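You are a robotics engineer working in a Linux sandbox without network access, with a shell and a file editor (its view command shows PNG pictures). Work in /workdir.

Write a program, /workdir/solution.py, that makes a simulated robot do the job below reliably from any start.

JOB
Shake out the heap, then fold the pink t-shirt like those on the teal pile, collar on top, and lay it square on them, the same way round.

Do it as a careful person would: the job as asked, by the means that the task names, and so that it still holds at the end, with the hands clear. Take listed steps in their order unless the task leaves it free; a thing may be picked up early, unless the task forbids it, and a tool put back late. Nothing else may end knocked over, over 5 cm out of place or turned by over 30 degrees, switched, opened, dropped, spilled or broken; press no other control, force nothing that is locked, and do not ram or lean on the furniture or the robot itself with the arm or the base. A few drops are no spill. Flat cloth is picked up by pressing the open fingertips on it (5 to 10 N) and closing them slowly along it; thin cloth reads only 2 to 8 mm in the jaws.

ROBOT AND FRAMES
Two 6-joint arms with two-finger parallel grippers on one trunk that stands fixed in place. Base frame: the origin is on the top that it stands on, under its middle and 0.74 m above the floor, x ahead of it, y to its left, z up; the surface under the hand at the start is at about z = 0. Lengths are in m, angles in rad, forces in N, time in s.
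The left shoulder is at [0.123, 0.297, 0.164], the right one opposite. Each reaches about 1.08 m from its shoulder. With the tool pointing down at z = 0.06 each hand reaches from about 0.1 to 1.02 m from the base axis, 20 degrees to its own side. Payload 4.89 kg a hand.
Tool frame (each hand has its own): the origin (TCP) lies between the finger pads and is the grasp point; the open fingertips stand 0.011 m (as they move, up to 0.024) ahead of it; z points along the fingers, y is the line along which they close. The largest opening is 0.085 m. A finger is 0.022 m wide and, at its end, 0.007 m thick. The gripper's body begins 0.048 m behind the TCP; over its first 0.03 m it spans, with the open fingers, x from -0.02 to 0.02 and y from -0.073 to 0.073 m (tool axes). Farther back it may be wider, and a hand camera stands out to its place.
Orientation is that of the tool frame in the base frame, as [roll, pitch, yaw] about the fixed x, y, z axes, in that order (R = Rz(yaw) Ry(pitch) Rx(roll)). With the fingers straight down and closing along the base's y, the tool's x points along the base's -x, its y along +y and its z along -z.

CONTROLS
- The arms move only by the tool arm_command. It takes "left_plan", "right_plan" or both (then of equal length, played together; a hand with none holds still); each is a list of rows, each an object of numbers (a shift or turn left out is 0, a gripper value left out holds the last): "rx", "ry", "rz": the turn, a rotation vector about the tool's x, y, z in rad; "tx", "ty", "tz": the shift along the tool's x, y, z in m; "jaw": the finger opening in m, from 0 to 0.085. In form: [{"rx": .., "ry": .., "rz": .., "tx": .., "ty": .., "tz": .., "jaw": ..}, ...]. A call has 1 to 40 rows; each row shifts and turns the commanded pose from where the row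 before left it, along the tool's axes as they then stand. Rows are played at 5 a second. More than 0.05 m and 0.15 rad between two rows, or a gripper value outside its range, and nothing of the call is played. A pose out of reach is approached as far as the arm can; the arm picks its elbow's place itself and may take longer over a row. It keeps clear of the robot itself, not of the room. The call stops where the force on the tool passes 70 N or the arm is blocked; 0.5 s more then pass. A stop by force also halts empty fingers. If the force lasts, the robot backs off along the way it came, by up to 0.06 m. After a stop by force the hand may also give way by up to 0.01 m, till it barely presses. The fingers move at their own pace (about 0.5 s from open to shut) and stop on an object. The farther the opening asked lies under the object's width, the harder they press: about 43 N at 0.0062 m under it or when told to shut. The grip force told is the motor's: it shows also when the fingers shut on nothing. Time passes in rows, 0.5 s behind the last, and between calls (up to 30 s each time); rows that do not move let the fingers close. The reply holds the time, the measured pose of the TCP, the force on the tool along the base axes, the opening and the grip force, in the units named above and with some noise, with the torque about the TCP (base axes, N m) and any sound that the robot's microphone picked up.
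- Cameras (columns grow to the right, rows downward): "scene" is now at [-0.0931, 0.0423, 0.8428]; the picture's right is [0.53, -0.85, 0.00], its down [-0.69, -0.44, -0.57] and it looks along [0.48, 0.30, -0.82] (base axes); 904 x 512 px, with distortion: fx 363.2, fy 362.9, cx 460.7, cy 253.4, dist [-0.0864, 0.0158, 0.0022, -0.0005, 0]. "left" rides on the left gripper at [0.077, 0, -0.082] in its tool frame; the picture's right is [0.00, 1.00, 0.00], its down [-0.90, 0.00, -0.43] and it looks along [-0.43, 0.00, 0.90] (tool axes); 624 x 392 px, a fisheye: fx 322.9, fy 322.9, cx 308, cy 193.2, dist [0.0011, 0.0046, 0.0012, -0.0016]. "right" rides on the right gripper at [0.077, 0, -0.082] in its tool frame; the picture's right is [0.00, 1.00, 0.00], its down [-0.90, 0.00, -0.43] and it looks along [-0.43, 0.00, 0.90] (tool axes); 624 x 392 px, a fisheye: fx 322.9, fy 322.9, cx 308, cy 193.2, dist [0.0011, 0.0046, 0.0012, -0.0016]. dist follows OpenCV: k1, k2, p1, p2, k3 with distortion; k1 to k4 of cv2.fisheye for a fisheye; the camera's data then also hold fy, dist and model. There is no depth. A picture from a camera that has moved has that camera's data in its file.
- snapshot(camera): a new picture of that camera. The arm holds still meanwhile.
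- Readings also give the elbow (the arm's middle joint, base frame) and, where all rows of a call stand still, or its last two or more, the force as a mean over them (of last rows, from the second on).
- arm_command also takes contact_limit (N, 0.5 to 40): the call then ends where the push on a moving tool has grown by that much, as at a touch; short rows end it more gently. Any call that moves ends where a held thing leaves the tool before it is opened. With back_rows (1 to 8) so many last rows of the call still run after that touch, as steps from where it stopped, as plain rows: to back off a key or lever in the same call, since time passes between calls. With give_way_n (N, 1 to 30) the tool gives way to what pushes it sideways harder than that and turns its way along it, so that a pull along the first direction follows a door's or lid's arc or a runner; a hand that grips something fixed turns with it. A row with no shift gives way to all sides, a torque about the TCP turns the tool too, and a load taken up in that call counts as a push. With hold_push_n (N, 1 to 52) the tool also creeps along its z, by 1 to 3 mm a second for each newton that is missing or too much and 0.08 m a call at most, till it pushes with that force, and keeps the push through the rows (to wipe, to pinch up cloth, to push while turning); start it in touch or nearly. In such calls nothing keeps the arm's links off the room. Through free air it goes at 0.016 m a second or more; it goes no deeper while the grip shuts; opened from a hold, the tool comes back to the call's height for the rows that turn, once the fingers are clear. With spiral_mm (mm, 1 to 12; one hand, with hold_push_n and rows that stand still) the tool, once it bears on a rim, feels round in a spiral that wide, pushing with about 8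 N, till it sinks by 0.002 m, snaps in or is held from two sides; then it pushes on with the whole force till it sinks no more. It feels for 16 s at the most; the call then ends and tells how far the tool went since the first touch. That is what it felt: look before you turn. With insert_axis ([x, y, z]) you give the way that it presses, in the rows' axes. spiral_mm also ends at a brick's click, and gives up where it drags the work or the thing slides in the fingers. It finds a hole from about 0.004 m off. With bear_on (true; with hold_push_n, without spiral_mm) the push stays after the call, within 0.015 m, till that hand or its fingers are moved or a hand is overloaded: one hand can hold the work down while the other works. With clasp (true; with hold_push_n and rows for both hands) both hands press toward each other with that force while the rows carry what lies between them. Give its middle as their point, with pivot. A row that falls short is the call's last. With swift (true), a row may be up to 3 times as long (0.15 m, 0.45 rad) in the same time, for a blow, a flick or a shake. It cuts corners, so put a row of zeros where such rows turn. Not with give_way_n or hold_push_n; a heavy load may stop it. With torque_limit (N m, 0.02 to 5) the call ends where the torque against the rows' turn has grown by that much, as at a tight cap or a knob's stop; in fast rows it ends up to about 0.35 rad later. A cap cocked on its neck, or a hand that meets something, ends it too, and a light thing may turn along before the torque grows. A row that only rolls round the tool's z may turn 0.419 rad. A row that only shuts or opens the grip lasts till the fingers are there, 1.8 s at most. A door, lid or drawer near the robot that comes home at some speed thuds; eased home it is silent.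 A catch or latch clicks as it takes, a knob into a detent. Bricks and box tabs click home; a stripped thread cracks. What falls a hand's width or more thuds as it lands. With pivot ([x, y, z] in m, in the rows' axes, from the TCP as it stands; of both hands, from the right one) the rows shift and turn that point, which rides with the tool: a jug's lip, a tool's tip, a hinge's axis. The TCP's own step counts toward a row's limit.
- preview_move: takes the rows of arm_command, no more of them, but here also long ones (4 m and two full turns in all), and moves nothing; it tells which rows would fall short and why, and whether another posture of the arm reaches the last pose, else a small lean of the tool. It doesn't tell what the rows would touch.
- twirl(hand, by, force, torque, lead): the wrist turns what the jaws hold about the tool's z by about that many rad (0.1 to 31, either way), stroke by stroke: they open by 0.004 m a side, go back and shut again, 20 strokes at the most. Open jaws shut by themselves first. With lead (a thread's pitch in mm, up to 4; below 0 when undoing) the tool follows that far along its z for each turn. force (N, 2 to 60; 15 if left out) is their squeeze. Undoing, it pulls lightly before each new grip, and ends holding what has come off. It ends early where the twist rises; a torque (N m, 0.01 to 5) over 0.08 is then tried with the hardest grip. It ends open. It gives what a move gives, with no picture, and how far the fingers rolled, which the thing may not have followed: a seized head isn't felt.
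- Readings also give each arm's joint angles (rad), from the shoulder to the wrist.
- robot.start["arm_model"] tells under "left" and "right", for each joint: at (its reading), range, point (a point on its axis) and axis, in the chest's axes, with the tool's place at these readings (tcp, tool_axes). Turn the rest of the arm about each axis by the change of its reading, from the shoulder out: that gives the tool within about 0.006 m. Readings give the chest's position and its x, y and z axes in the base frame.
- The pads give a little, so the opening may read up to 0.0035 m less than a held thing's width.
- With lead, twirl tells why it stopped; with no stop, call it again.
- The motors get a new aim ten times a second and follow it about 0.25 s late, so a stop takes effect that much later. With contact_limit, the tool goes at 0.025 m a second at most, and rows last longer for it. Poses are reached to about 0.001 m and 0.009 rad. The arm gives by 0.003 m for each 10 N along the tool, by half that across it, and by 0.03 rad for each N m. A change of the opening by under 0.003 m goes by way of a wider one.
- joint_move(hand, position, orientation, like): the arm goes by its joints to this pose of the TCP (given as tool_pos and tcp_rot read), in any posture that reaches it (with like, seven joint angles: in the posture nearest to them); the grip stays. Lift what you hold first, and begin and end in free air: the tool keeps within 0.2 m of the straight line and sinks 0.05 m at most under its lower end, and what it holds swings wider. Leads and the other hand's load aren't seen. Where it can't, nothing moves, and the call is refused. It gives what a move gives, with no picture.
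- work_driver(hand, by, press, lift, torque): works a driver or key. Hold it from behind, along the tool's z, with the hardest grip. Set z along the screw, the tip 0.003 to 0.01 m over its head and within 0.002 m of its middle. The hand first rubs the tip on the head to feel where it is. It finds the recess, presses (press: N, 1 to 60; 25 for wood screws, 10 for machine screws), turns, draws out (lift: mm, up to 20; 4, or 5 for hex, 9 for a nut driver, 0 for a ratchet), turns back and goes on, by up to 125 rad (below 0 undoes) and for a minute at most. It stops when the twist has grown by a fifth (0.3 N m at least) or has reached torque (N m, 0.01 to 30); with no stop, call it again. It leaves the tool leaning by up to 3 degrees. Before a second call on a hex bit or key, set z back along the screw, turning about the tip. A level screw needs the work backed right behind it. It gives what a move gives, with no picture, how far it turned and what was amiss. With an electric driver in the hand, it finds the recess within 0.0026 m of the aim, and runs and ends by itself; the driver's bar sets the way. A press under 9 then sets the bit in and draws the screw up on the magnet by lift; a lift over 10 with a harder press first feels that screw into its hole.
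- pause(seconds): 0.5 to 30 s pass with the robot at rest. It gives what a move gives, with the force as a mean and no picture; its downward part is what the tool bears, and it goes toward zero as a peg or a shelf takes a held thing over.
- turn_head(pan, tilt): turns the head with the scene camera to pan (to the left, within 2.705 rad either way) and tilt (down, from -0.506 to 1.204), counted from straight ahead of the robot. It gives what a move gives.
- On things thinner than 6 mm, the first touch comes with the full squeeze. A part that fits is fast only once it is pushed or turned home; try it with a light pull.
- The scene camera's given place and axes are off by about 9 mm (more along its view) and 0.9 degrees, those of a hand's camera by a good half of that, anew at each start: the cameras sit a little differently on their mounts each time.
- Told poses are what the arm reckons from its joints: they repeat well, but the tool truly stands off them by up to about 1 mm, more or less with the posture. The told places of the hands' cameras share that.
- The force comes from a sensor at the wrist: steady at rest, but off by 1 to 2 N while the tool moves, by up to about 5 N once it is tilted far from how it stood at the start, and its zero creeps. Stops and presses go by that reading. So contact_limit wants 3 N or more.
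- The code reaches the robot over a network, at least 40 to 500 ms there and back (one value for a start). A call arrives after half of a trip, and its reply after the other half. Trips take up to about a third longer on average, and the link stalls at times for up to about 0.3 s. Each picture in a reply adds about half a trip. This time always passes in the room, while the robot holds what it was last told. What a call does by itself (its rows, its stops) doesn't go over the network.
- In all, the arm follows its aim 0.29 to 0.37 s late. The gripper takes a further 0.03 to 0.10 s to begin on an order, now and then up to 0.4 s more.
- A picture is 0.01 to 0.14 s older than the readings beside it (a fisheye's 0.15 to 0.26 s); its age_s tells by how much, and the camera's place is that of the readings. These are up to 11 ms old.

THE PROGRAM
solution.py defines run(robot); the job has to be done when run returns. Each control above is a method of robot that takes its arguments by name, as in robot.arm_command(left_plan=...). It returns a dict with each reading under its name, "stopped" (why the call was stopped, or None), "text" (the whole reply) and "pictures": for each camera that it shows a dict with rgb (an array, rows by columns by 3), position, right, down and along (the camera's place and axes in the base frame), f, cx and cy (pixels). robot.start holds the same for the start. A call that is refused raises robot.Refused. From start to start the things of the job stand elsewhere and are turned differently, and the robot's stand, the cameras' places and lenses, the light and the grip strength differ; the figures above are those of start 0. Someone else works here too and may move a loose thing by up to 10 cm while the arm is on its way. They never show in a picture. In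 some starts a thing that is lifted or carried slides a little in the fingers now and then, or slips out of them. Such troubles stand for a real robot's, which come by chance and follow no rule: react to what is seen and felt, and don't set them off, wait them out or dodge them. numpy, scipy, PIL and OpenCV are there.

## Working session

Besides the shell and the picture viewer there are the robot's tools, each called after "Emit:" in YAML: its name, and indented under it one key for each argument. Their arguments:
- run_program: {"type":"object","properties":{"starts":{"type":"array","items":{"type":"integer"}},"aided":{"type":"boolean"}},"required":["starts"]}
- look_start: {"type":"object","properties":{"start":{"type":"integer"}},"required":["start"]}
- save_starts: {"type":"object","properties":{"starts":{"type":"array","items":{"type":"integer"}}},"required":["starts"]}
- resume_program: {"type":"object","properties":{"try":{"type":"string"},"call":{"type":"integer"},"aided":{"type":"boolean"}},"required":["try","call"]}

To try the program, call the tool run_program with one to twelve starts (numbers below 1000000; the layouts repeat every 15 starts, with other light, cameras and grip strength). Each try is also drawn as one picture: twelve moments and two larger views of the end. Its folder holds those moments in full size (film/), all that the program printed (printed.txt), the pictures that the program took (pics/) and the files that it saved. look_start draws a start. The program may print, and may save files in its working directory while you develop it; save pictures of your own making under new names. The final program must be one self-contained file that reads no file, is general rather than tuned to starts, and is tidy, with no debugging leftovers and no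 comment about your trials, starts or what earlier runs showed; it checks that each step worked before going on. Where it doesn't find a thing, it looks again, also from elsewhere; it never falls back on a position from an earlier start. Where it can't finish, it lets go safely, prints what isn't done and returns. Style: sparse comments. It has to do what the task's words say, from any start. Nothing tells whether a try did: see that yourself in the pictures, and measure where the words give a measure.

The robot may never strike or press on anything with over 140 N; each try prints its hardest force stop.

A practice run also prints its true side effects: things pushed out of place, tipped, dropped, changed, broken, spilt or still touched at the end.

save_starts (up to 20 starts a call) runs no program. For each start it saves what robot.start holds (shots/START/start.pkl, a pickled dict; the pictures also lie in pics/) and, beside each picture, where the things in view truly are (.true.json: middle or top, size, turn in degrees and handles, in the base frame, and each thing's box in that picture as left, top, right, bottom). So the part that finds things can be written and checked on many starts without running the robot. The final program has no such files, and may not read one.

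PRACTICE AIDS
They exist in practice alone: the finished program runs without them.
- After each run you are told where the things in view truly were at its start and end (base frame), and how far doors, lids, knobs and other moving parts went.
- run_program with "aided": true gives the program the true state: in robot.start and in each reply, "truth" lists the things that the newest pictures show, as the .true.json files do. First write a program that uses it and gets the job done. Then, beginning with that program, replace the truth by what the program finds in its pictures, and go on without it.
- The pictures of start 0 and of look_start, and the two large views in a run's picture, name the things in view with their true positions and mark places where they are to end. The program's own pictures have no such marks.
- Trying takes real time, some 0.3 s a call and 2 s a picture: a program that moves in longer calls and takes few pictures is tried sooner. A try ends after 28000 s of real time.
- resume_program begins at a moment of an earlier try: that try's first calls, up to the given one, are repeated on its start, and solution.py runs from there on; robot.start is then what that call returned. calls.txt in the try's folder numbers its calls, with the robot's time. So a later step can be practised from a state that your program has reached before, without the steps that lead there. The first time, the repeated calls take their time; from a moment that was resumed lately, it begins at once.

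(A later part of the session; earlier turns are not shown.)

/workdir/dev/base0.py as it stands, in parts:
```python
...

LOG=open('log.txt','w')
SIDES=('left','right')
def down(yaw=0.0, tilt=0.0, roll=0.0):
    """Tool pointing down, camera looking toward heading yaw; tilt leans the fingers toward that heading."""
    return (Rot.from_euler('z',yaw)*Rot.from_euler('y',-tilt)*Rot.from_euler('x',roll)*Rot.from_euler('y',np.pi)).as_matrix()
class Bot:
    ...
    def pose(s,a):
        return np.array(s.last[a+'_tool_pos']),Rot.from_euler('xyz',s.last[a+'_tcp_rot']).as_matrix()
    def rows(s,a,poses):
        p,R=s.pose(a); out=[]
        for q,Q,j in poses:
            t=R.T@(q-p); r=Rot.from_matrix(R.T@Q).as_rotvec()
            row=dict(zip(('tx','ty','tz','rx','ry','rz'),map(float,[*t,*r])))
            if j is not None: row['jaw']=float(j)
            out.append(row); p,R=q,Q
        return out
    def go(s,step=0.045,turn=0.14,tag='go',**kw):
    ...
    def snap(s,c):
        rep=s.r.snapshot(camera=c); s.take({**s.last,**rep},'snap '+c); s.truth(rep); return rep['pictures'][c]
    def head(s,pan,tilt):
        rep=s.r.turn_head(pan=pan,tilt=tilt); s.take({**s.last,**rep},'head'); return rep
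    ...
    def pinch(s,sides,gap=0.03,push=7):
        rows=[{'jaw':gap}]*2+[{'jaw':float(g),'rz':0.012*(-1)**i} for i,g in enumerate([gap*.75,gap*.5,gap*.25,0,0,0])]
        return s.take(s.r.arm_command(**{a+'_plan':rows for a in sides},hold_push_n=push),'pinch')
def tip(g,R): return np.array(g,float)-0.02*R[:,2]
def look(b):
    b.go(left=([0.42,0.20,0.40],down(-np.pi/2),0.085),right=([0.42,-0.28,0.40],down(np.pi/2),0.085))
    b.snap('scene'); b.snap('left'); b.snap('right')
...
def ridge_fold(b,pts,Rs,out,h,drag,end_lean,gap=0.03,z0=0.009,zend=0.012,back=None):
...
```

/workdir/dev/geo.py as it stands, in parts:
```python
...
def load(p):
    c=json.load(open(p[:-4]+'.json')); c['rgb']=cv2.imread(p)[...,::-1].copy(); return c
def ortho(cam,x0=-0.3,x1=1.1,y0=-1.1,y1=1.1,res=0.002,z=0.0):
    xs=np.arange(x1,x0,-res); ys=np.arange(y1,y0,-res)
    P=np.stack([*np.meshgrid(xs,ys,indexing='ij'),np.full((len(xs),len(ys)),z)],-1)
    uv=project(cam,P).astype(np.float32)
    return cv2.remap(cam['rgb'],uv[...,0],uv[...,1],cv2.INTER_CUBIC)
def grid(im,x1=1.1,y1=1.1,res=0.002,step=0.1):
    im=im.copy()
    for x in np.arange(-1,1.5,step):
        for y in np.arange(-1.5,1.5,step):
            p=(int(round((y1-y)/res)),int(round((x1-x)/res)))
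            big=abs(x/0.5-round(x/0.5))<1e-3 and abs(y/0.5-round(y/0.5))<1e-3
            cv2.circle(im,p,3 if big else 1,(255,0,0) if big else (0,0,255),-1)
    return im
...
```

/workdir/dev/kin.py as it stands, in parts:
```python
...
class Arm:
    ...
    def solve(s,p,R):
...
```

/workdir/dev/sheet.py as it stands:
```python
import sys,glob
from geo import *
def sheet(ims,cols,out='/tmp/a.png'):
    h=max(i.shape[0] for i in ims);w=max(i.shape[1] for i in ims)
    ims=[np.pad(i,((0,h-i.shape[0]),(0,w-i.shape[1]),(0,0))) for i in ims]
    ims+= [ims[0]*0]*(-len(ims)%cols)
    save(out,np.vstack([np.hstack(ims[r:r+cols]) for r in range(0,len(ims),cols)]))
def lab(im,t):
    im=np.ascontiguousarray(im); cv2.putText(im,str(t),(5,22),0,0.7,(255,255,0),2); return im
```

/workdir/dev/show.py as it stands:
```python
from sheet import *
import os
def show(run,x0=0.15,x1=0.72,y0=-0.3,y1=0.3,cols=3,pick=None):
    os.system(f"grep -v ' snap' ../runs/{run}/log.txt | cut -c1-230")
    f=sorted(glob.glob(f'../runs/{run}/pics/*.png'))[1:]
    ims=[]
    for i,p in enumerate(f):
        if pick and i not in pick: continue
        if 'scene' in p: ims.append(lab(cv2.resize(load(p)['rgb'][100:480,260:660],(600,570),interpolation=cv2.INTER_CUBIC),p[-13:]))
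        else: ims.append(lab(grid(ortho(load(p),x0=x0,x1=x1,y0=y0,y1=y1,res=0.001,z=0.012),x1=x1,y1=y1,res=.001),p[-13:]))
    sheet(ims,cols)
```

```bash
cd /workdir/dev; python3 -c "
import json,glob
for s in range(15):
    seen={}
    for f in glob.glob(f'../shots/{s}/pics/*.true.json'):
        T=json.load(open(f))
        T=T if isinstance(T,list) else T.get('things',T)
        for t in T: seen[t['name']]=t
    for n,t in seen.items():
        if 'teal' in n or 'pink' in n: print(s,{k:v for k,v in t.items() if k in ('name','centre','top','yaw_deg','yaw','turn','size','turn_deg')})
"; cat ../shots/6/pics/000_scene.true.json | head -c 1500
```

```text
0 {'name': 'pink t-shirt', 'centre': [0.362, 0.413, 0.032]}
1 {'name': 'pink t-shirt', 'centre': [0.323, 0.31, 0.032]}
2 {'name': 'pink t-shirt', 'centre': [0.298, 0.306, 0.032]}
3 {'name': 'pink t-shirt', 'centre': [0.377, 0.464, 0.032]}
4 {'name': 'pink t-shirt', 'centre': [0.382, 0.395, 0.032]}
5 {'name': 'pink t-shirt', 'centre': [0.279, 0.415, 0.032]}
6 {'name': 'pink t-shirt', 'centre': [0.398, 0.4, 0.032]}
7 {'name': 'pink t-shirt', 'centre': [0.505, -0.511, 0.032]}
7 {'name': 'folded teal t-shirt', 'centre': [0.329, -0.013, 0.01], 'size': [0.189, 0.229, 0.021], 'yaw': 128.0}
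8 {'name': 'pink t-shirt', 'centre': [0.309, 0.282, 0.032]}
9 {'name': 'pink t-shirt', 'centre': [0.351, 0.427, 0.032]}
10 {'name': 'pink t-shirt', 'centre': [0.313, 0.381, 0.032]}
11 {'name': 'pink t-shirt', 'centre': [0.587, -0.486, 0.032]}
11 {'name': 'folded teal t-shirt', 'centre': [0.259, 0.029, 0.01], 'size': [0.189, 0.229, 0.021], 'yaw': 102.0}
12 {'name': 'pink t-shirt', 'centre': [0.459, -0.504, 0.032]}
12 {'name': 'folded teal t-shirt', 'centre': [0.275, 0.016, 0.01], 'size': [0.189, 0.229, 0.021], 'yaw': 145.0}
13 {'name': 'pink t-shirt', 'centre': [0.291, 0.413, 0.032]}
14 {'name': 'pink t-shirt', 'centre': [0.519, -0.528, 0.032]}
14 {'name': 'folded teal t-shirt', 'centre': [0.259, 0.051, 0.01], 'size': [0.189, 0.229, 0.021], 'yaw': 119.0}
{"time_s": 0.0, "things": [{"name": "pink t-shirt", "centre": [0.398, 0.4, 0.032], "corners": [[0.299, 0.367, 0.011], [0.484, 0.309, 0.012], [0.508, 0.418, 0.006], [0.297, 0.467, 0.004]], "top_z": 0.108, "own_corners": [[0.322, 0.358, 0.002], [0.389, 0.401, 0.002], [0.476, 0.323, 0.001], [0.319, 0.451, 0.001]], "lies_open": 0.2, "neck": [0.491, 0.404, 0.002], "box": [406, 202, 466, 271]}, {"name": "stick pin leaflet", "centre": [0.574, 0.815, 0.353], "size": [0.42, 0.193, 0.265], "yaw": -90.0, "tilt": 0, "foot_top_z": [0.22, 0.485], "box": [187, -25, 389, 122]}]}
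```

```bash
cd /workdir/dev; cat > t.py <<'E'
from sheet import *
import pickle
ims=[]
for s in (0,1,2,3,4,5,6,8,9,10,13,7):
    c=pickle.load(open(f'../shots/{s}/start.pkl','rb'))['pictures']['scene']
    ims.append(lab(grid(ortho(c,x0=-0.15,x1=0.5,y0=-0.55,y1=0.15,res=0.0018,z=0.042),x1=0.5,y1=0.15,res=0.0018),s))
sheet(ims,4)
E
python3 t.py
```

```text
(no output)
```

View /tmp/a.png

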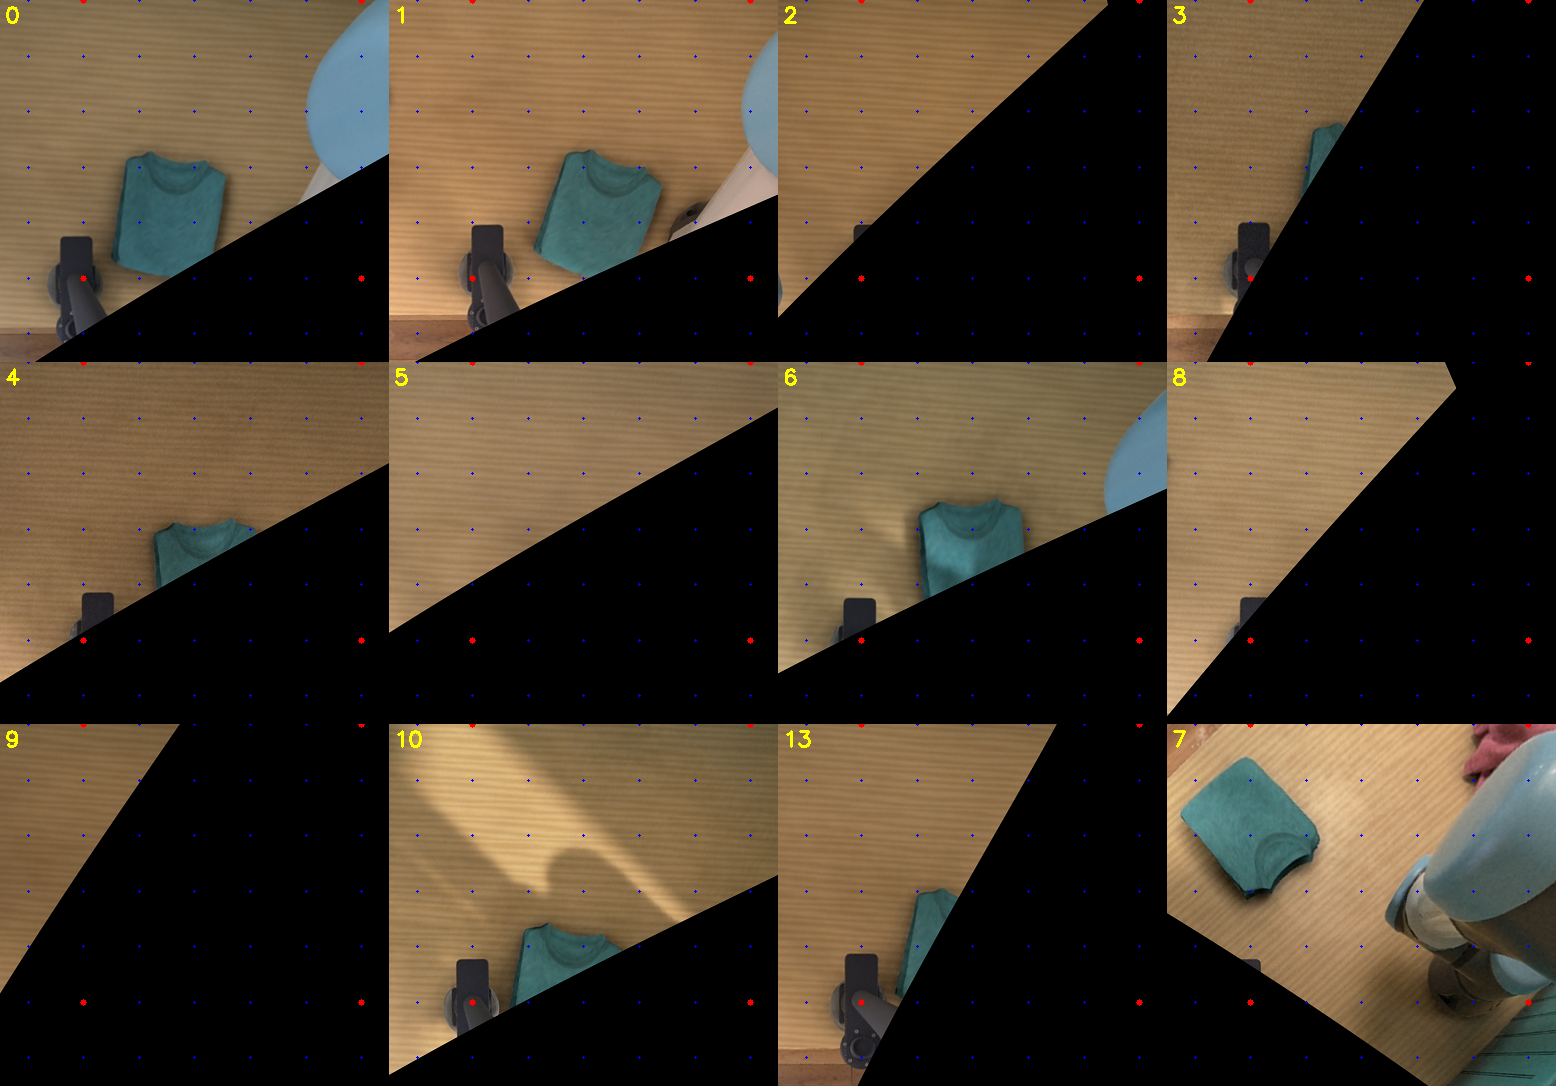

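```bash
cd /workdir/dev; cat > e9.py <<'E'
def run(robot):
    b=Bot(robot)
    Rs=dict(left=down(0.08,0.3),right=down(np.pi+0.08,0.3))
    b.go(left=([0.33,0.1,0.25],down(0)),right=([0.52,-0.15,0.25],down(2.9)))
    ridge_fold(b,dict(left=(0.355,-0.048),right=(0.495,-0.036)),Rs,(0.08,-1),0.245,0.0,0.0,gap=0.05,z0=0.014,zend=0.02,back=0.2)
    b.go(left=([0.33,0.1,0.25],down(0)),right=([0.52,-0.15,0.25],down(2.0)))
    look(b)
E
cat base0.py kin.py e9.py > ../solution.py
```

```text
(no output)
```

Emit:
resume_program:
  try: "008_start6"
  call: 75
  aided: true

```text
start 6: the program ran to its end; ended at 203 s after 13 calls; force stops 0; side effects: none; picture: runs/011_start6/film.png
truly, at the start (base frame, m): pink t-shirt middle [0.398, 0.4, 0.032], its own corners (two of the hem, then the upper outer ends) [[0.322, 0.358, 0.002], [0.389, 0.401, 0.002], [0.476, 0.323, 0.001], [0.319, 0.451, 0.001]], the middle of its top edge [0.491, 0.404, 0.002], 20% lying open; stick pin leaflet middle [0.574, 0.815, 0.353], turned -90.0 degrees
truly, at the end (base frame, m): pink t-shirt middle [0.433, 0.031, 0.016], its own corners (two of the hem, then the upper outer ends) [[0.54, 0.102, 0.019], [0.359, 0.06, 0.002], [0.369, 0.036, 0.013], [0.427, 0.059, 0.006]], the middle of its top edge [0.426, 0.15, 0.002], 32% lying open
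```

```bash
cd /workdir/dev; python3 -c "
from show import *
show('011_start6')"
```

```text
[1] go t=175.9 real=2 stop=None pics=[] l:[0.33, 0.099, 0.25] F[0.5, 0.7, 0.3] g0.0847 r:[0.521, -0.149, 0.25] F[0.0, -0.1, -0.1] g0.0851
[2] go t=178.6 real=4 stop=None pics=[] l:[0.349, -0.048, 0.033] F[1.2, 0.6, 1.1] g0.05 r:[0.502, -0.036, 0.033] F[0.5, -1.2, 0.7] g0.0503
[3] pinch t=181.2 real=17 stop=None pics=[] l:[0.351, -0.048, 0.028] F[0.1, -0.5, 7.9] g0.0044 r:[0.501, -0.036, 0.03] F[-0.4, 0.2, 7.9] g0.0065
[4] go t=184.9 real=46 stop=None pics=[] l:[0.334, 0.151, 0.276] F[0.9, 0.3, 0.0] g0.004 r:[0.485, 0.165, 0.275] F[0.1, -1.2, 0.0] g0.0061
   truth {'centre': [0.422, 0.16, 0.158], 'top_z': 0.267, 'own_corners': [[0.523, 0.183, 0.086], [0.355, 0.118, 0.058], [0.362, 0.129, 0.103], [0.424, 0.148, 0.113]], 'lies_open': 0.15, 'neck': [0.418, 0.206, 0.054]}
[6] go t=189.7 real=76 stop=None pics=[] l:[0.349, -0.048, 0.039] F[1.1, 0.4, 0.9] g0.004 r:[0.5, -0.035, 0.038] F[0.4, -0.2, 1.5] g0.0051
   truth {'centre': [0.431, 0.034, 0.016], 'top_z': 0.044, 'own_corners': [[0.533, 0.11, 0.019], [0.358, 0.06, 0.002], [0.368, 0.036, 0.012], [0.425, 0.061, 0.006]], 'lies_open': 0.3, 'neck': [0.417, 0.153, 0.002]}
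[8] go t=193.3 real=91 stop=None pics=[] l:[0.353, -0.093, 0.11] F[1.2, 0.1, 0.3] g0.022 r:[0.505, -0.08, 0.109] F[0.1, -0.8, -0.1] g0.022
[9] go t=196.1 real=92 stop=None pics=[] l:[0.329, 0.099, 0.249] F[0.5, -0.3, -0.3] g0.022 r:[0.52, -0.15, 0.25] F[0.4, 0.4, -0.8] g0.022
[10] go t=200.4 real=94 stop=None pics=[] l:[0.421, 0.199, 0.401] F[0.5, 0.4, -0.3] g0.0851 r:[0.42, -0.28, 0.401] F[0.3, 0.1, -0.4] g0.0851
   truth {'centre': [0.433, 0.031, 0.016], 'top_z': 0.041, 'own_corners': [[0.54, 0.102, 0.019], [0.359, 0.06, 0.002], [0.369, 0.036, 0.013], [0.427, 0.059, 0.006]], 'lies_open': 0.32, 'neck': [0.426, 0.15, 0.002]}
   truth {'centre': [0.433, 0.031, 0.016], 'top_z': 0.041, 'own_corners': [[0.54, 0.102, 0.019], [0.359, 0.06, 0.002], [0.369, 0.036, 0.013], [0.427, 0.059, 0.006]], 'lies_open': 0.32, 'neck': [0.426, 0.15, 0.002]}
   truth {'centre': [0.433, 0.031, 0.016], 'top_z': 0.041, 'own_corners': [[0.54, 0.102, 0.019], [0.359, 0.06, 0.002], [0.369, 0.036, 0.013], [0.427, 0.059, 0.006]], 'lies_open': 0.32, 'neck': [0.426, 0.15, 0.002]}
```

View /tmp/a.png

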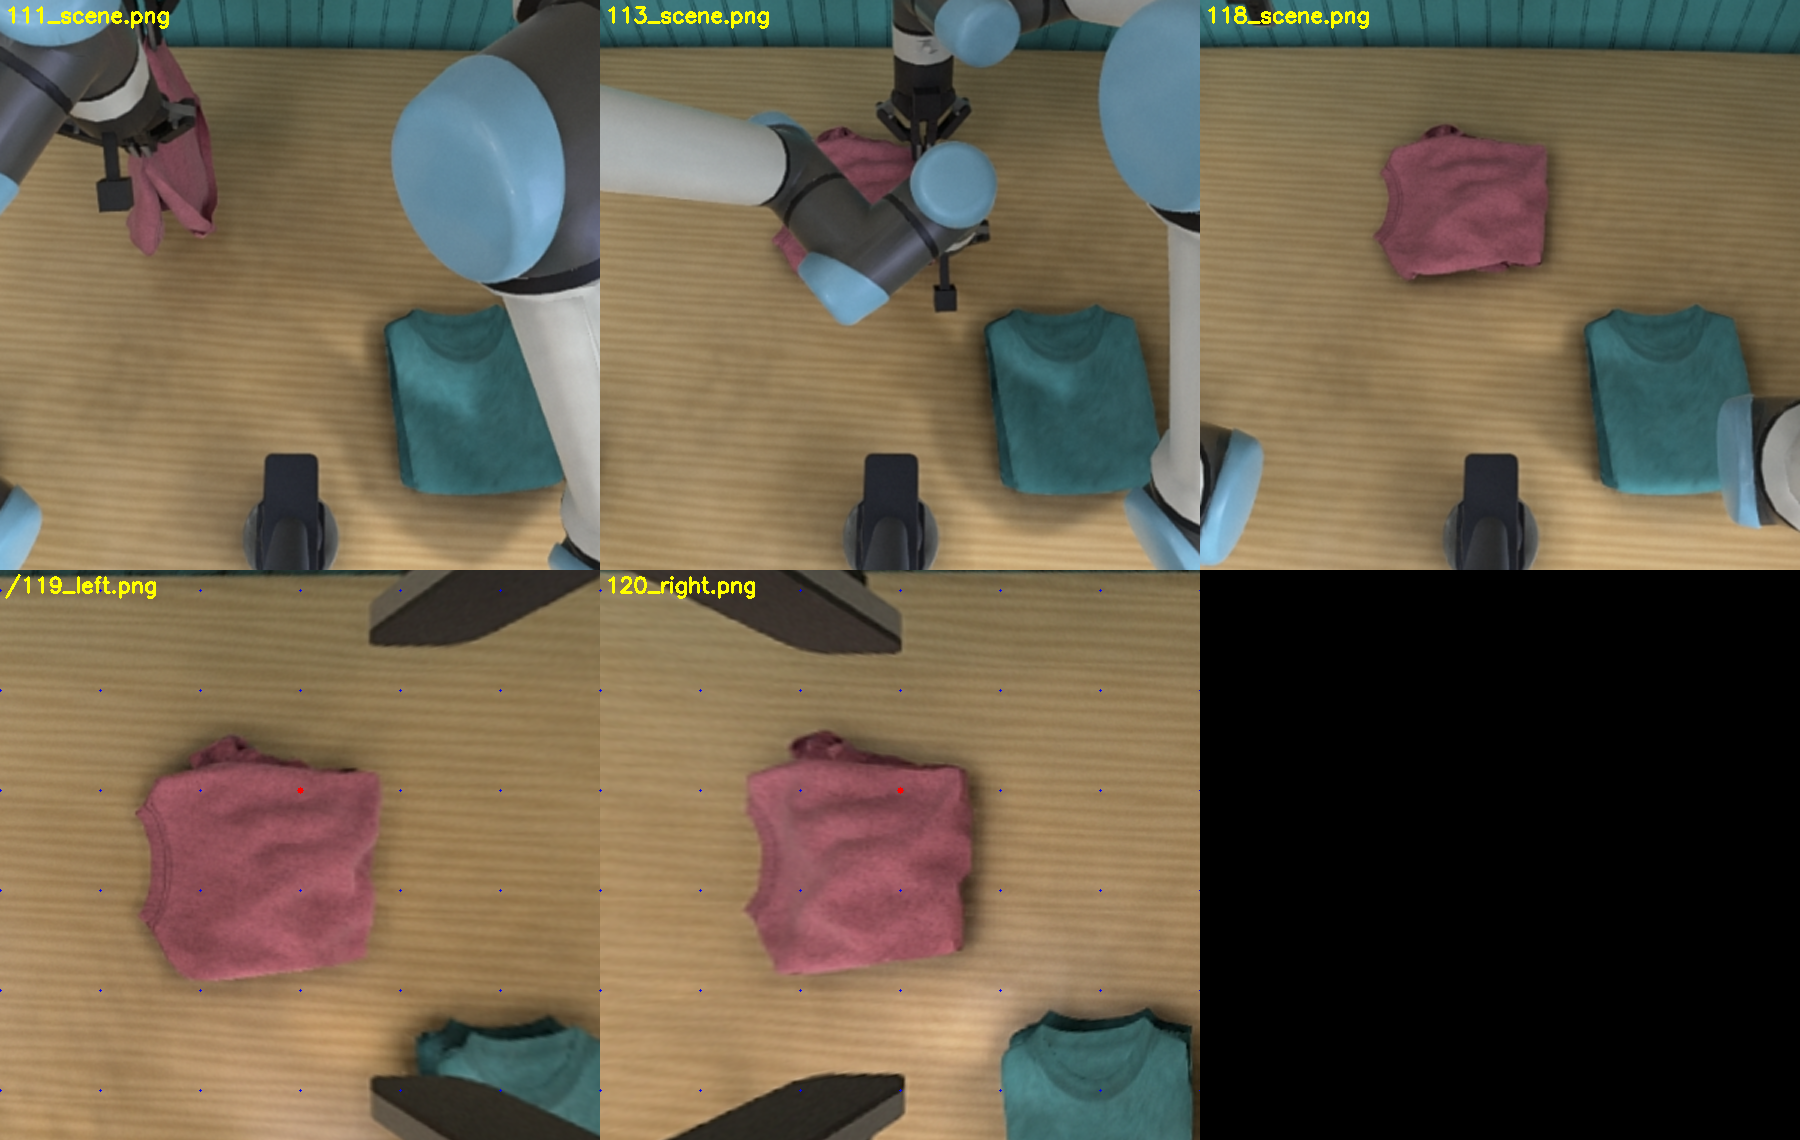

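```bash
cd /workdir/dev; cat > t.py <<'E'
exec(open('base0.py').read().replace("LOG=open('log.txt','w')",""))
from kin import *
import pickle
s=pickle.load(open('../shots/6/start.pkl','rb'))
A={a:Arm(s['arm_model'][a],np.array(s['chest position'])) for a in SIDES}
for p,R in [([0.3,-0.55,0.55],down(0)),([0.15,-0.62,0.62],down(-1)),([-0.05,-0.62,0.68],down(-1.5)),([-0.12,-0.6,0.68],down(-1.8))]:
    q,D,c,r=A['right'].solve(np.array(p),R); print(p,np.round(q,2),round(D,2),np.round(c[[4,9]],2).tolist(),np.round(c.min(0),2),np.round(c.max(0),2))
for p,R in [([0.43,-0.055,0.03],down(np.pi/2)),([0.43,-0.055,0.03],down(-np.pi/2)),([0.25,-0.2,0.3],down(0)),([0.04,-0.2,0.07],down(0)),([0.25,-0.2,0.3],down(np.pi)),([0.04,-0.2,0.07],down(np.pi))]:
    q,D,c,r=A['left'].solve(np.array(p),R); print(p,np.round(q,2),round(D,2),np.round(c[[4,9]],2).tolist(),np.round(c.min(0),2),np.round(c.max(0),2))
E
python3 t.py; ls ../runs/011_start6/film | head -30
```

```text
[0.3, -0.55, 0.55] [-1.01 -0.42  1.33  0.91  1.57 -1.01] 0.64 [[0.19, -0.34, 0.16], [0.1, -0.19, 0.55]] [-0.02 -0.59  0.04] [ 0.3  -0.19  0.81]
[0.15, -0.62, 0.62] [-1.81 -0.41  1.08  0.67  1.57 -0.81] 0.7 [[0.21, -0.46, 0.16], [0.25, -0.29, 0.55]] [ 0.02 -0.64  0.04] [ 0.25 -0.26  0.88]
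[-0.05, -0.62, 0.68] [-2.7  -0.24  0.73  0.49  1.57 -1.2 ] 0.76 [[0.13, -0.56, 0.16], [0.22, -0.52, 0.58]] [-0.08 -0.62  0.04] [ 0.22 -0.39  0.94]
[-0.12, -0.6, 0.68] [-2.91 -0.19  0.71  0.52  1.57 -1.11] 0.77 [[0.1, -0.57, 0.16], [0.17, -0.55, 0.58]] [-0.15 -0.61  0.04] [ 0.17 -0.41  0.94]
[0.43, -0.055, 0.03] [0.68 0.49 1.83 2.32 1.57 2.26] 0.5 [[-0.04, 0.3, 0.16], [0.12, 0.17, 0.54]] [-0.04 -0.14  0.03] [0.46 0.42 0.54]
[0.43, -0.055, 0.03] [ 0.68  0.49  1.83  2.32  1.57 -0.89] 0.5 [[-0.04, 0.3, 0.16], [0.12, 0.17, 0.54]] [-0.04 -0.06  0.03] [0.46 0.42 0.54]
[0.25, -0.2, 0.3] [1.07 0.34 1.28 1.63 1.57 1.07] 0.65 [[-0.08, 0.34, 0.16], [-0.01, 0.22, 0.56]] [-0.08 -0.24  0.04] [0.34 0.42 0.56]
[0.04, -0.2, 0.07] [1.39 0.46 1.74 2.2  1.57 1.39] 0.53 [[-0.09, 0.39, 0.16], [-0.06, 0.2, 0.54]] [-0.09 -0.24  0.04] [0.17 0.42 0.54]
[0.25, -0.2, 0.3] [ 1.07  0.34  1.28  1.63  1.57 -2.08] 0.65 [[-0.08, 0.34, 0.16], [-0.01, 0.22, 0.56]] [-0.08 -0.24  0.04] [0.34 0.42 0.56]
[0.04, -0.2, 0.07] [ 1.39  0.46  1.74  2.2   1.57 -1.76] 0.53 [[-0.09, 0.39, 0.16], [-0.06, 0.2, 0.54]] [-0.09 -0.24  0.04] [0.17 0.42 0.54]
00_172s.png
01_181s.png
02_181s.png
03_185s.png
04_185s.png
05_190s.png
06_190s.png
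07_200s.png
08_200s.png
09_201s.png
10_201s.png
11_203s.png
```

View /workdir/runs/011_start6/film.png

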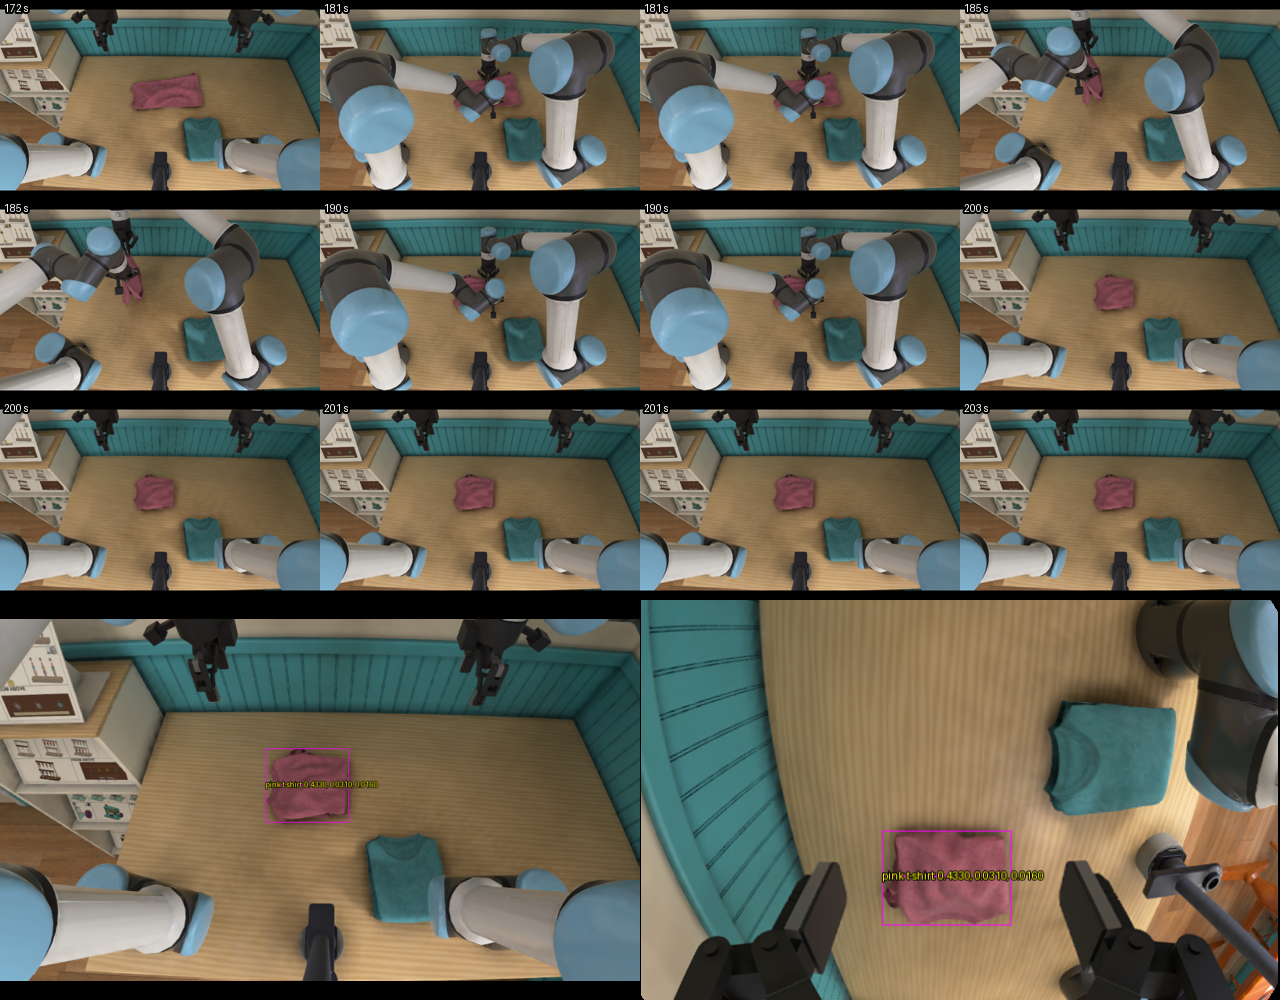

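```bash
cd /workdir/dev; cat > e10.py <<'E'
def run(robot):
    b=Bot(robot)
    b.go(right=[([0.3,-0.55,0.55],down(0)),([0.15,-0.62,0.62],down(-1)),([-0.05,-0.62,0.68],down(-1.5))],left=([0.43,-0.05,0.15],down(0.05),0.05))
    b.snap('scene')
    G=np.array([0.427,-0.05,0.014]); R=down(0.05)
    b.go(left=(tip(G,R),R,0.05))
    b.pinch(['left'],gap=0.05)
    b.go(left=[([0.427,-0.04,0.08],),([0.42,0.08,0.2],),([0.42,0.1,0.33],)])
    b.snap('scene')
    R=down(-np.pi/2)
    b.go(left=[([0.3,-0.15,0.34],R),([0.255,-0.205,0.33],)])
    b.snap('scene')
    b.go(left=[([0.25,-0.205,0.29],),([0.16,-0.205,0.2],),([0.08,-0.205,0.12],),([0.05,-0.205,0.08],)],step=0.03)
    b.snap('scene')
    p=b.pose('left')[0]
    b.go(left=[(p+[-0.001,0,0],None,0.025),(p+[-0.002,0,0],),(p+[-0.003,0,0],),(p+[-0.02,0,0.03],),(p+[-0.02,0,0.1],)],step=0.02)
    b.go(left=([0.2,-0.1,0.42],down(-np.pi/2),0.085))
    b.snap('left')
    b.go(left=([0.42,0.2,0.42],down(-np.pi/2),0.085))
    b.snap('scene')
E
cat base0.py kin.py e10.py > ../solution.py; tail -2 ../runs/011_start6/calls.txt
```

```text
87 201.5 s snapshot
88 202.2 s snapshot
```

Emit:
resume_program:
  try: "011_start6"
  call: 88
  aided: true

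```text
start 6: the program ran to its end; ended at 236 s after 15 calls; force stops 0; side effects: none; picture: runs/012_start6/film.png
truly, at the start (base frame, m): pink t-shirt middle [0.398, 0.4, 0.032], its own corners (two of the hem, then the upper outer ends) [[0.322, 0.358, 0.002], [0.389, 0.401, 0.002], [0.476, 0.323, 0.001], [0.319, 0.451, 0.001]], the middle of its top edge [0.491, 0.404, 0.002], 20% lying open; stick pin leaflet middle [0.574, 0.815, 0.353], turned -90.0 degrees
truly, at the end (base frame, m): pink t-shirt middle [0.148, -0.209, 0.065], its own corners (two of the hem, then the upper outer ends) [[0.178, -0.247, 0.044], [0.194, -0.158, 0.043], [0.179, -0.177, 0.05], [0.221, -0.222, 0.047]], the middle of its top edge [0.218, -0.202, 0.068], 24% lying open
```

```bash
cd /workdir/dev; python3 -c "
from show import *
import show as S
os.system('grep -v snap ../runs/012_start6/log.txt | cut -c1-220')
f=sorted(glob.glob('../runs/012_start6/pics/*.png'))[1:]
ims=[lab(cv2.resize(load(p)['rgb'][60:500,260:700],(600,600),interpolation=cv2.INTER_CUBIC),p[-13:]) if 'scene' in p else lab(grid(ortho(load(p),x0=-0.1,x1=0.4,y0=-0.45,y1=0.05,res=0.00085,z=0.06),0.4,0.05,0.00085),p[-13:]) for p in f]
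sheet(ims,3)"
```

```text
[1] go t=208.6 real=4 stop=None pics=[] l:[0.428, -0.05, 0.15] F[0.2, 0.1, 0.3] g0.0503 r:[-0.05, -0.62, 0.68] F[0.2, 0.2, -0.3] g0.0851
   truth {'centre': [0.433, 0.031, 0.016], 'top_z': 0.041, 'own_corners': [[0.54, 0.102, 0.019], [0.359, 0.06, 0.002], [0.369, 0.036, 0.013], [0.427, 0.059, 0.006]], 'lies_open': 0.32, 'neck': [0.426, 0.15, 0.002]}
[3] go t=210.9 real=9 stop=None pics=[] l:[0.427, -0.05, 0.035] F[0.8, 0.8, 2.0] g0.0503 r:[-0.05, -0.62, 0.68] F[0.4, -0.1, -0.5] g0.0851
[4] pinch t=214.1 real=26 stop=None pics=[] l:[0.427, -0.05, 0.032] F[0.6, -0.6, 5.6] g0.0032 r:[-0.05, -0.62, 0.68] F[0.0, 0.1, -0.4] g0.0851
[5] go t=217.1 real=43 stop=None pics=[] l:[0.42, 0.1, 0.327] F[0.5, 0.2, -0.5] g0.0029 r:[-0.05, -0.62, 0.68] F[0.1, -0.1, -0.4] g0.0851
   truth {'centre': [0.421, 0.1, 0.195], 'top_z': 0.321, 'own_corners': [[0.457, 0.022, 0.081], [0.378, 0.081, 0.115], [0.398, 0.079, 0.149], [0.427, 0.101, 0.117]], 'lies_open': 0.15, 'neck': [0.44, 0.122, 0.126]}
[7] go t=221.6 real=66 stop=None pics=[] l:[0.256, -0.207, 0.331] F[0.7, 0.1, -0.4] g0.0029 r:[-0.05, -0.62, 0.68] F[0.3, 0.3, 0.3] g0.0851
   truth {'centre': [0.263, -0.209, 0.196], 'top_z': 0.325, 'own_corners': [[0.193, -0.24, 0.076], [0.25, -0.168, 0.114], [0.247, -0.189, 0.147], [0.268, -0.22, 0.116]], 'lies_open': 0.15, 'neck': [0.288, -0.226, 0.13]}
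[9] go t=225.9 real=88 stop=None pics=[] l:[0.049, -0.205, 0.082] F[0.9, 0.4, 0.8] g0.0029 r:[-0.05, -0.62, 0.68] F[-0.1, 0.3, -0.3] g0.0851
   truth {'centre': [0.144, -0.209, 0.065], 'top_z': 0.103, 'own_corners': [[0.178, -0.247, 0.044], [0.193, -0.158, 0.044], [0.178, -0.178, 0.051], [0.219, -0.223, 0.051]], 'lies_open': 0.23, 'neck': [0.215, -0.202, 0.07
[11] go t=229.3 real=103 stop=None pics=[] l:[0.03, -0.204, 0.182] F[0.7, 0.0, -0.1] g0.0249 r:[-0.05, -0.62, 0.68] F[-0.2, 0.0, -0.4] g0.0851
[12] go t=231.7 real=104 stop=None pics=[] l:[0.201, -0.1, 0.42] F[0.6, 0.2, -0.7] g0.0851 r:[-0.05, -0.62, 0.68] F[-0.4, 0.4, -0.2] g0.0851
   truth {'centre': [0.148, -0.209, 0.065], 'top_z': 0.107, 'own_corners': [[0.178, -0.247, 0.044], [0.194, -0.158, 0.043], [0.179, -0.177, 0.05], [0.221, -0.222, 0.047]], 'lies_open': 0.24, 'neck': [0.218, -0.202, 0.068
[14] go t=235.2 real=107 stop=None pics=[] l:[0.421, 0.2, 0.419] F[0.7, 0.3, -0.5] g0.0851 r:[-0.05, -0.62, 0.68] F[-0.4, 0.3, -0.4] g0.0851
   truth {'centre': [0.148, -0.209, 0.065], 'top_z': 0.107, 'own_corners': [[0.178, -0.247, 0.044], [0.194, -0.158, 0.043], [0.179, -0.177, 0.05], [0.221, -0.222, 0.047]], 'lies_open': 0.24, 'neck': [0.218, -0.202, 0.068
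```

View /tmp/a.png

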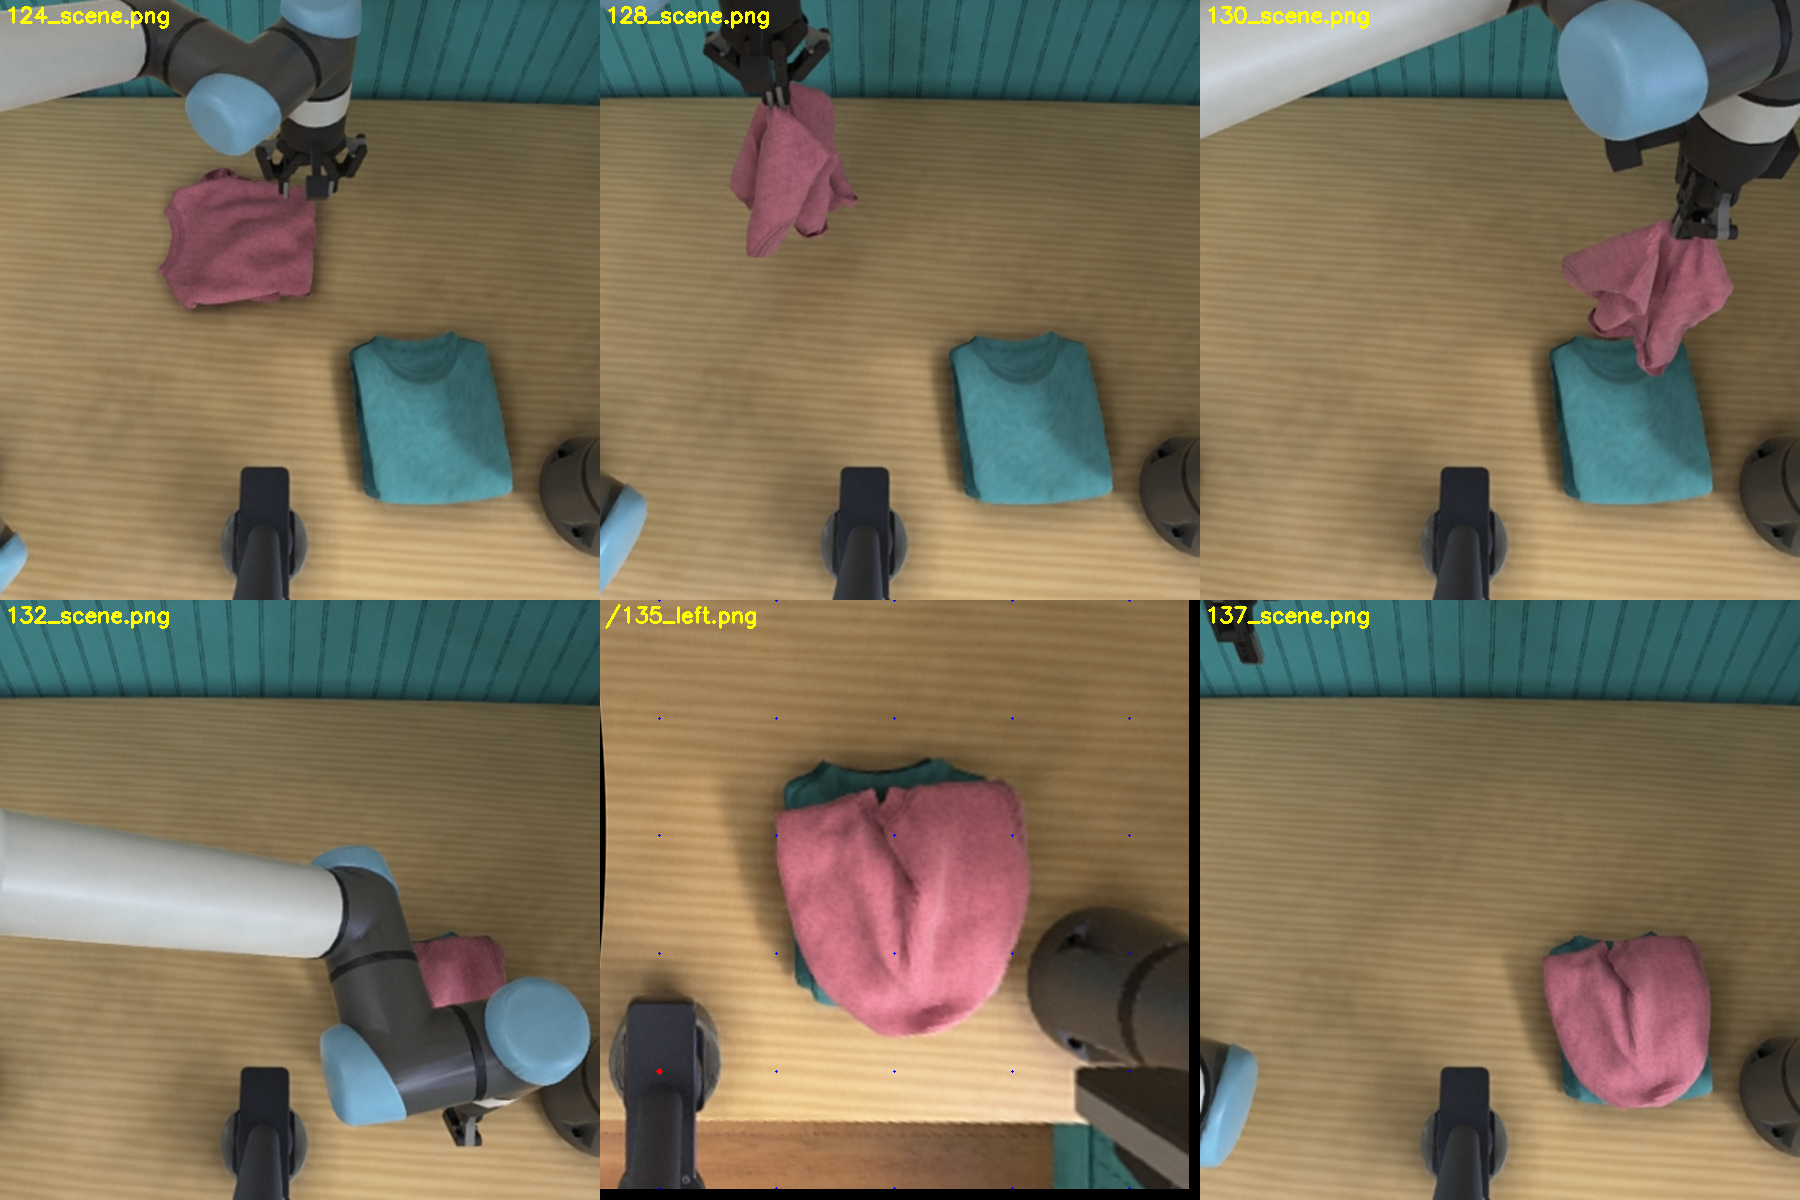

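```bash
cd /workdir/dev; cat > e11.py <<'E'
import pickle
def run(robot):
    b=Bot(robot); s=robot.start
    pics=[(dict(s),p) for p in s['pictures'].values()]
    for pan in (-2.0,-1.0,0.0,1.0,2.0):
        rep=b.head(pan,1.1)
        print(list(rep.get('pictures',{})),file=LOG)
        p=rep['pictures']['scene'] if rep.get('pictures') else b.snap('scene')
    A={a:Arm(s['arm_model'][a],np.array(s['chest position'])) for a in SIDES}
    rng=np.random.default_rng(int(abs(s['left_tool_pos'][0])*1e4))
    data=[]
    for k in range(90):
        poses={}
        mode=k%3
        c=np.array([rng.uniform(0.05,0.55),rng.uniform(-0.3,0.3),rng.uniform(0.08,0.5)])
        for a in SIDES:
            p,R=b.pose(a)
            if mode==0: q=c+rng.normal(0,0.04,3); 
            elif (mode==1)==(a=='left'):
                q=np.array([rng.uniform(-0.1,0.25),rng.uniform(-0.05,0.5)*A[a].m,rng.uniform(0.06,0.45)])
            else: q=None
            if q is None: poses[a]=[(p,R,None)]*30; continue
            q[2]=max(q[2],0.06)
            Q=down(rng.uniform(-1.8,1.8),rng.normal(0,0.4),rng.normal(0,0.3)); rv=Rot.from_matrix(R.T@Q).as_rotvec()
            poses[a]=[(p+(q-p)*f,R@Rot.from_rotvec(rv*f).as_matrix(),None) for f in np.linspace(0.3,1,30)]
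        t=time.time()
        try: rep=robot.preview_move(**{a+'_plan':b.rows(a,poses[a]) for a in SIDES})
        except robot.Refused as e: rep={'text':'REFUSED '+str(e)}
        data.append((poses,rep['text']))
        if k<6: print(time.time()-t,{k:v for k,v in rep.items()},file=LOG,flush=True)
    pickle.dump(data,open('prev.pkl','wb'))
E
cat base0.py kin.py e11.py > ../solution.py
```

```text
(no output)
```

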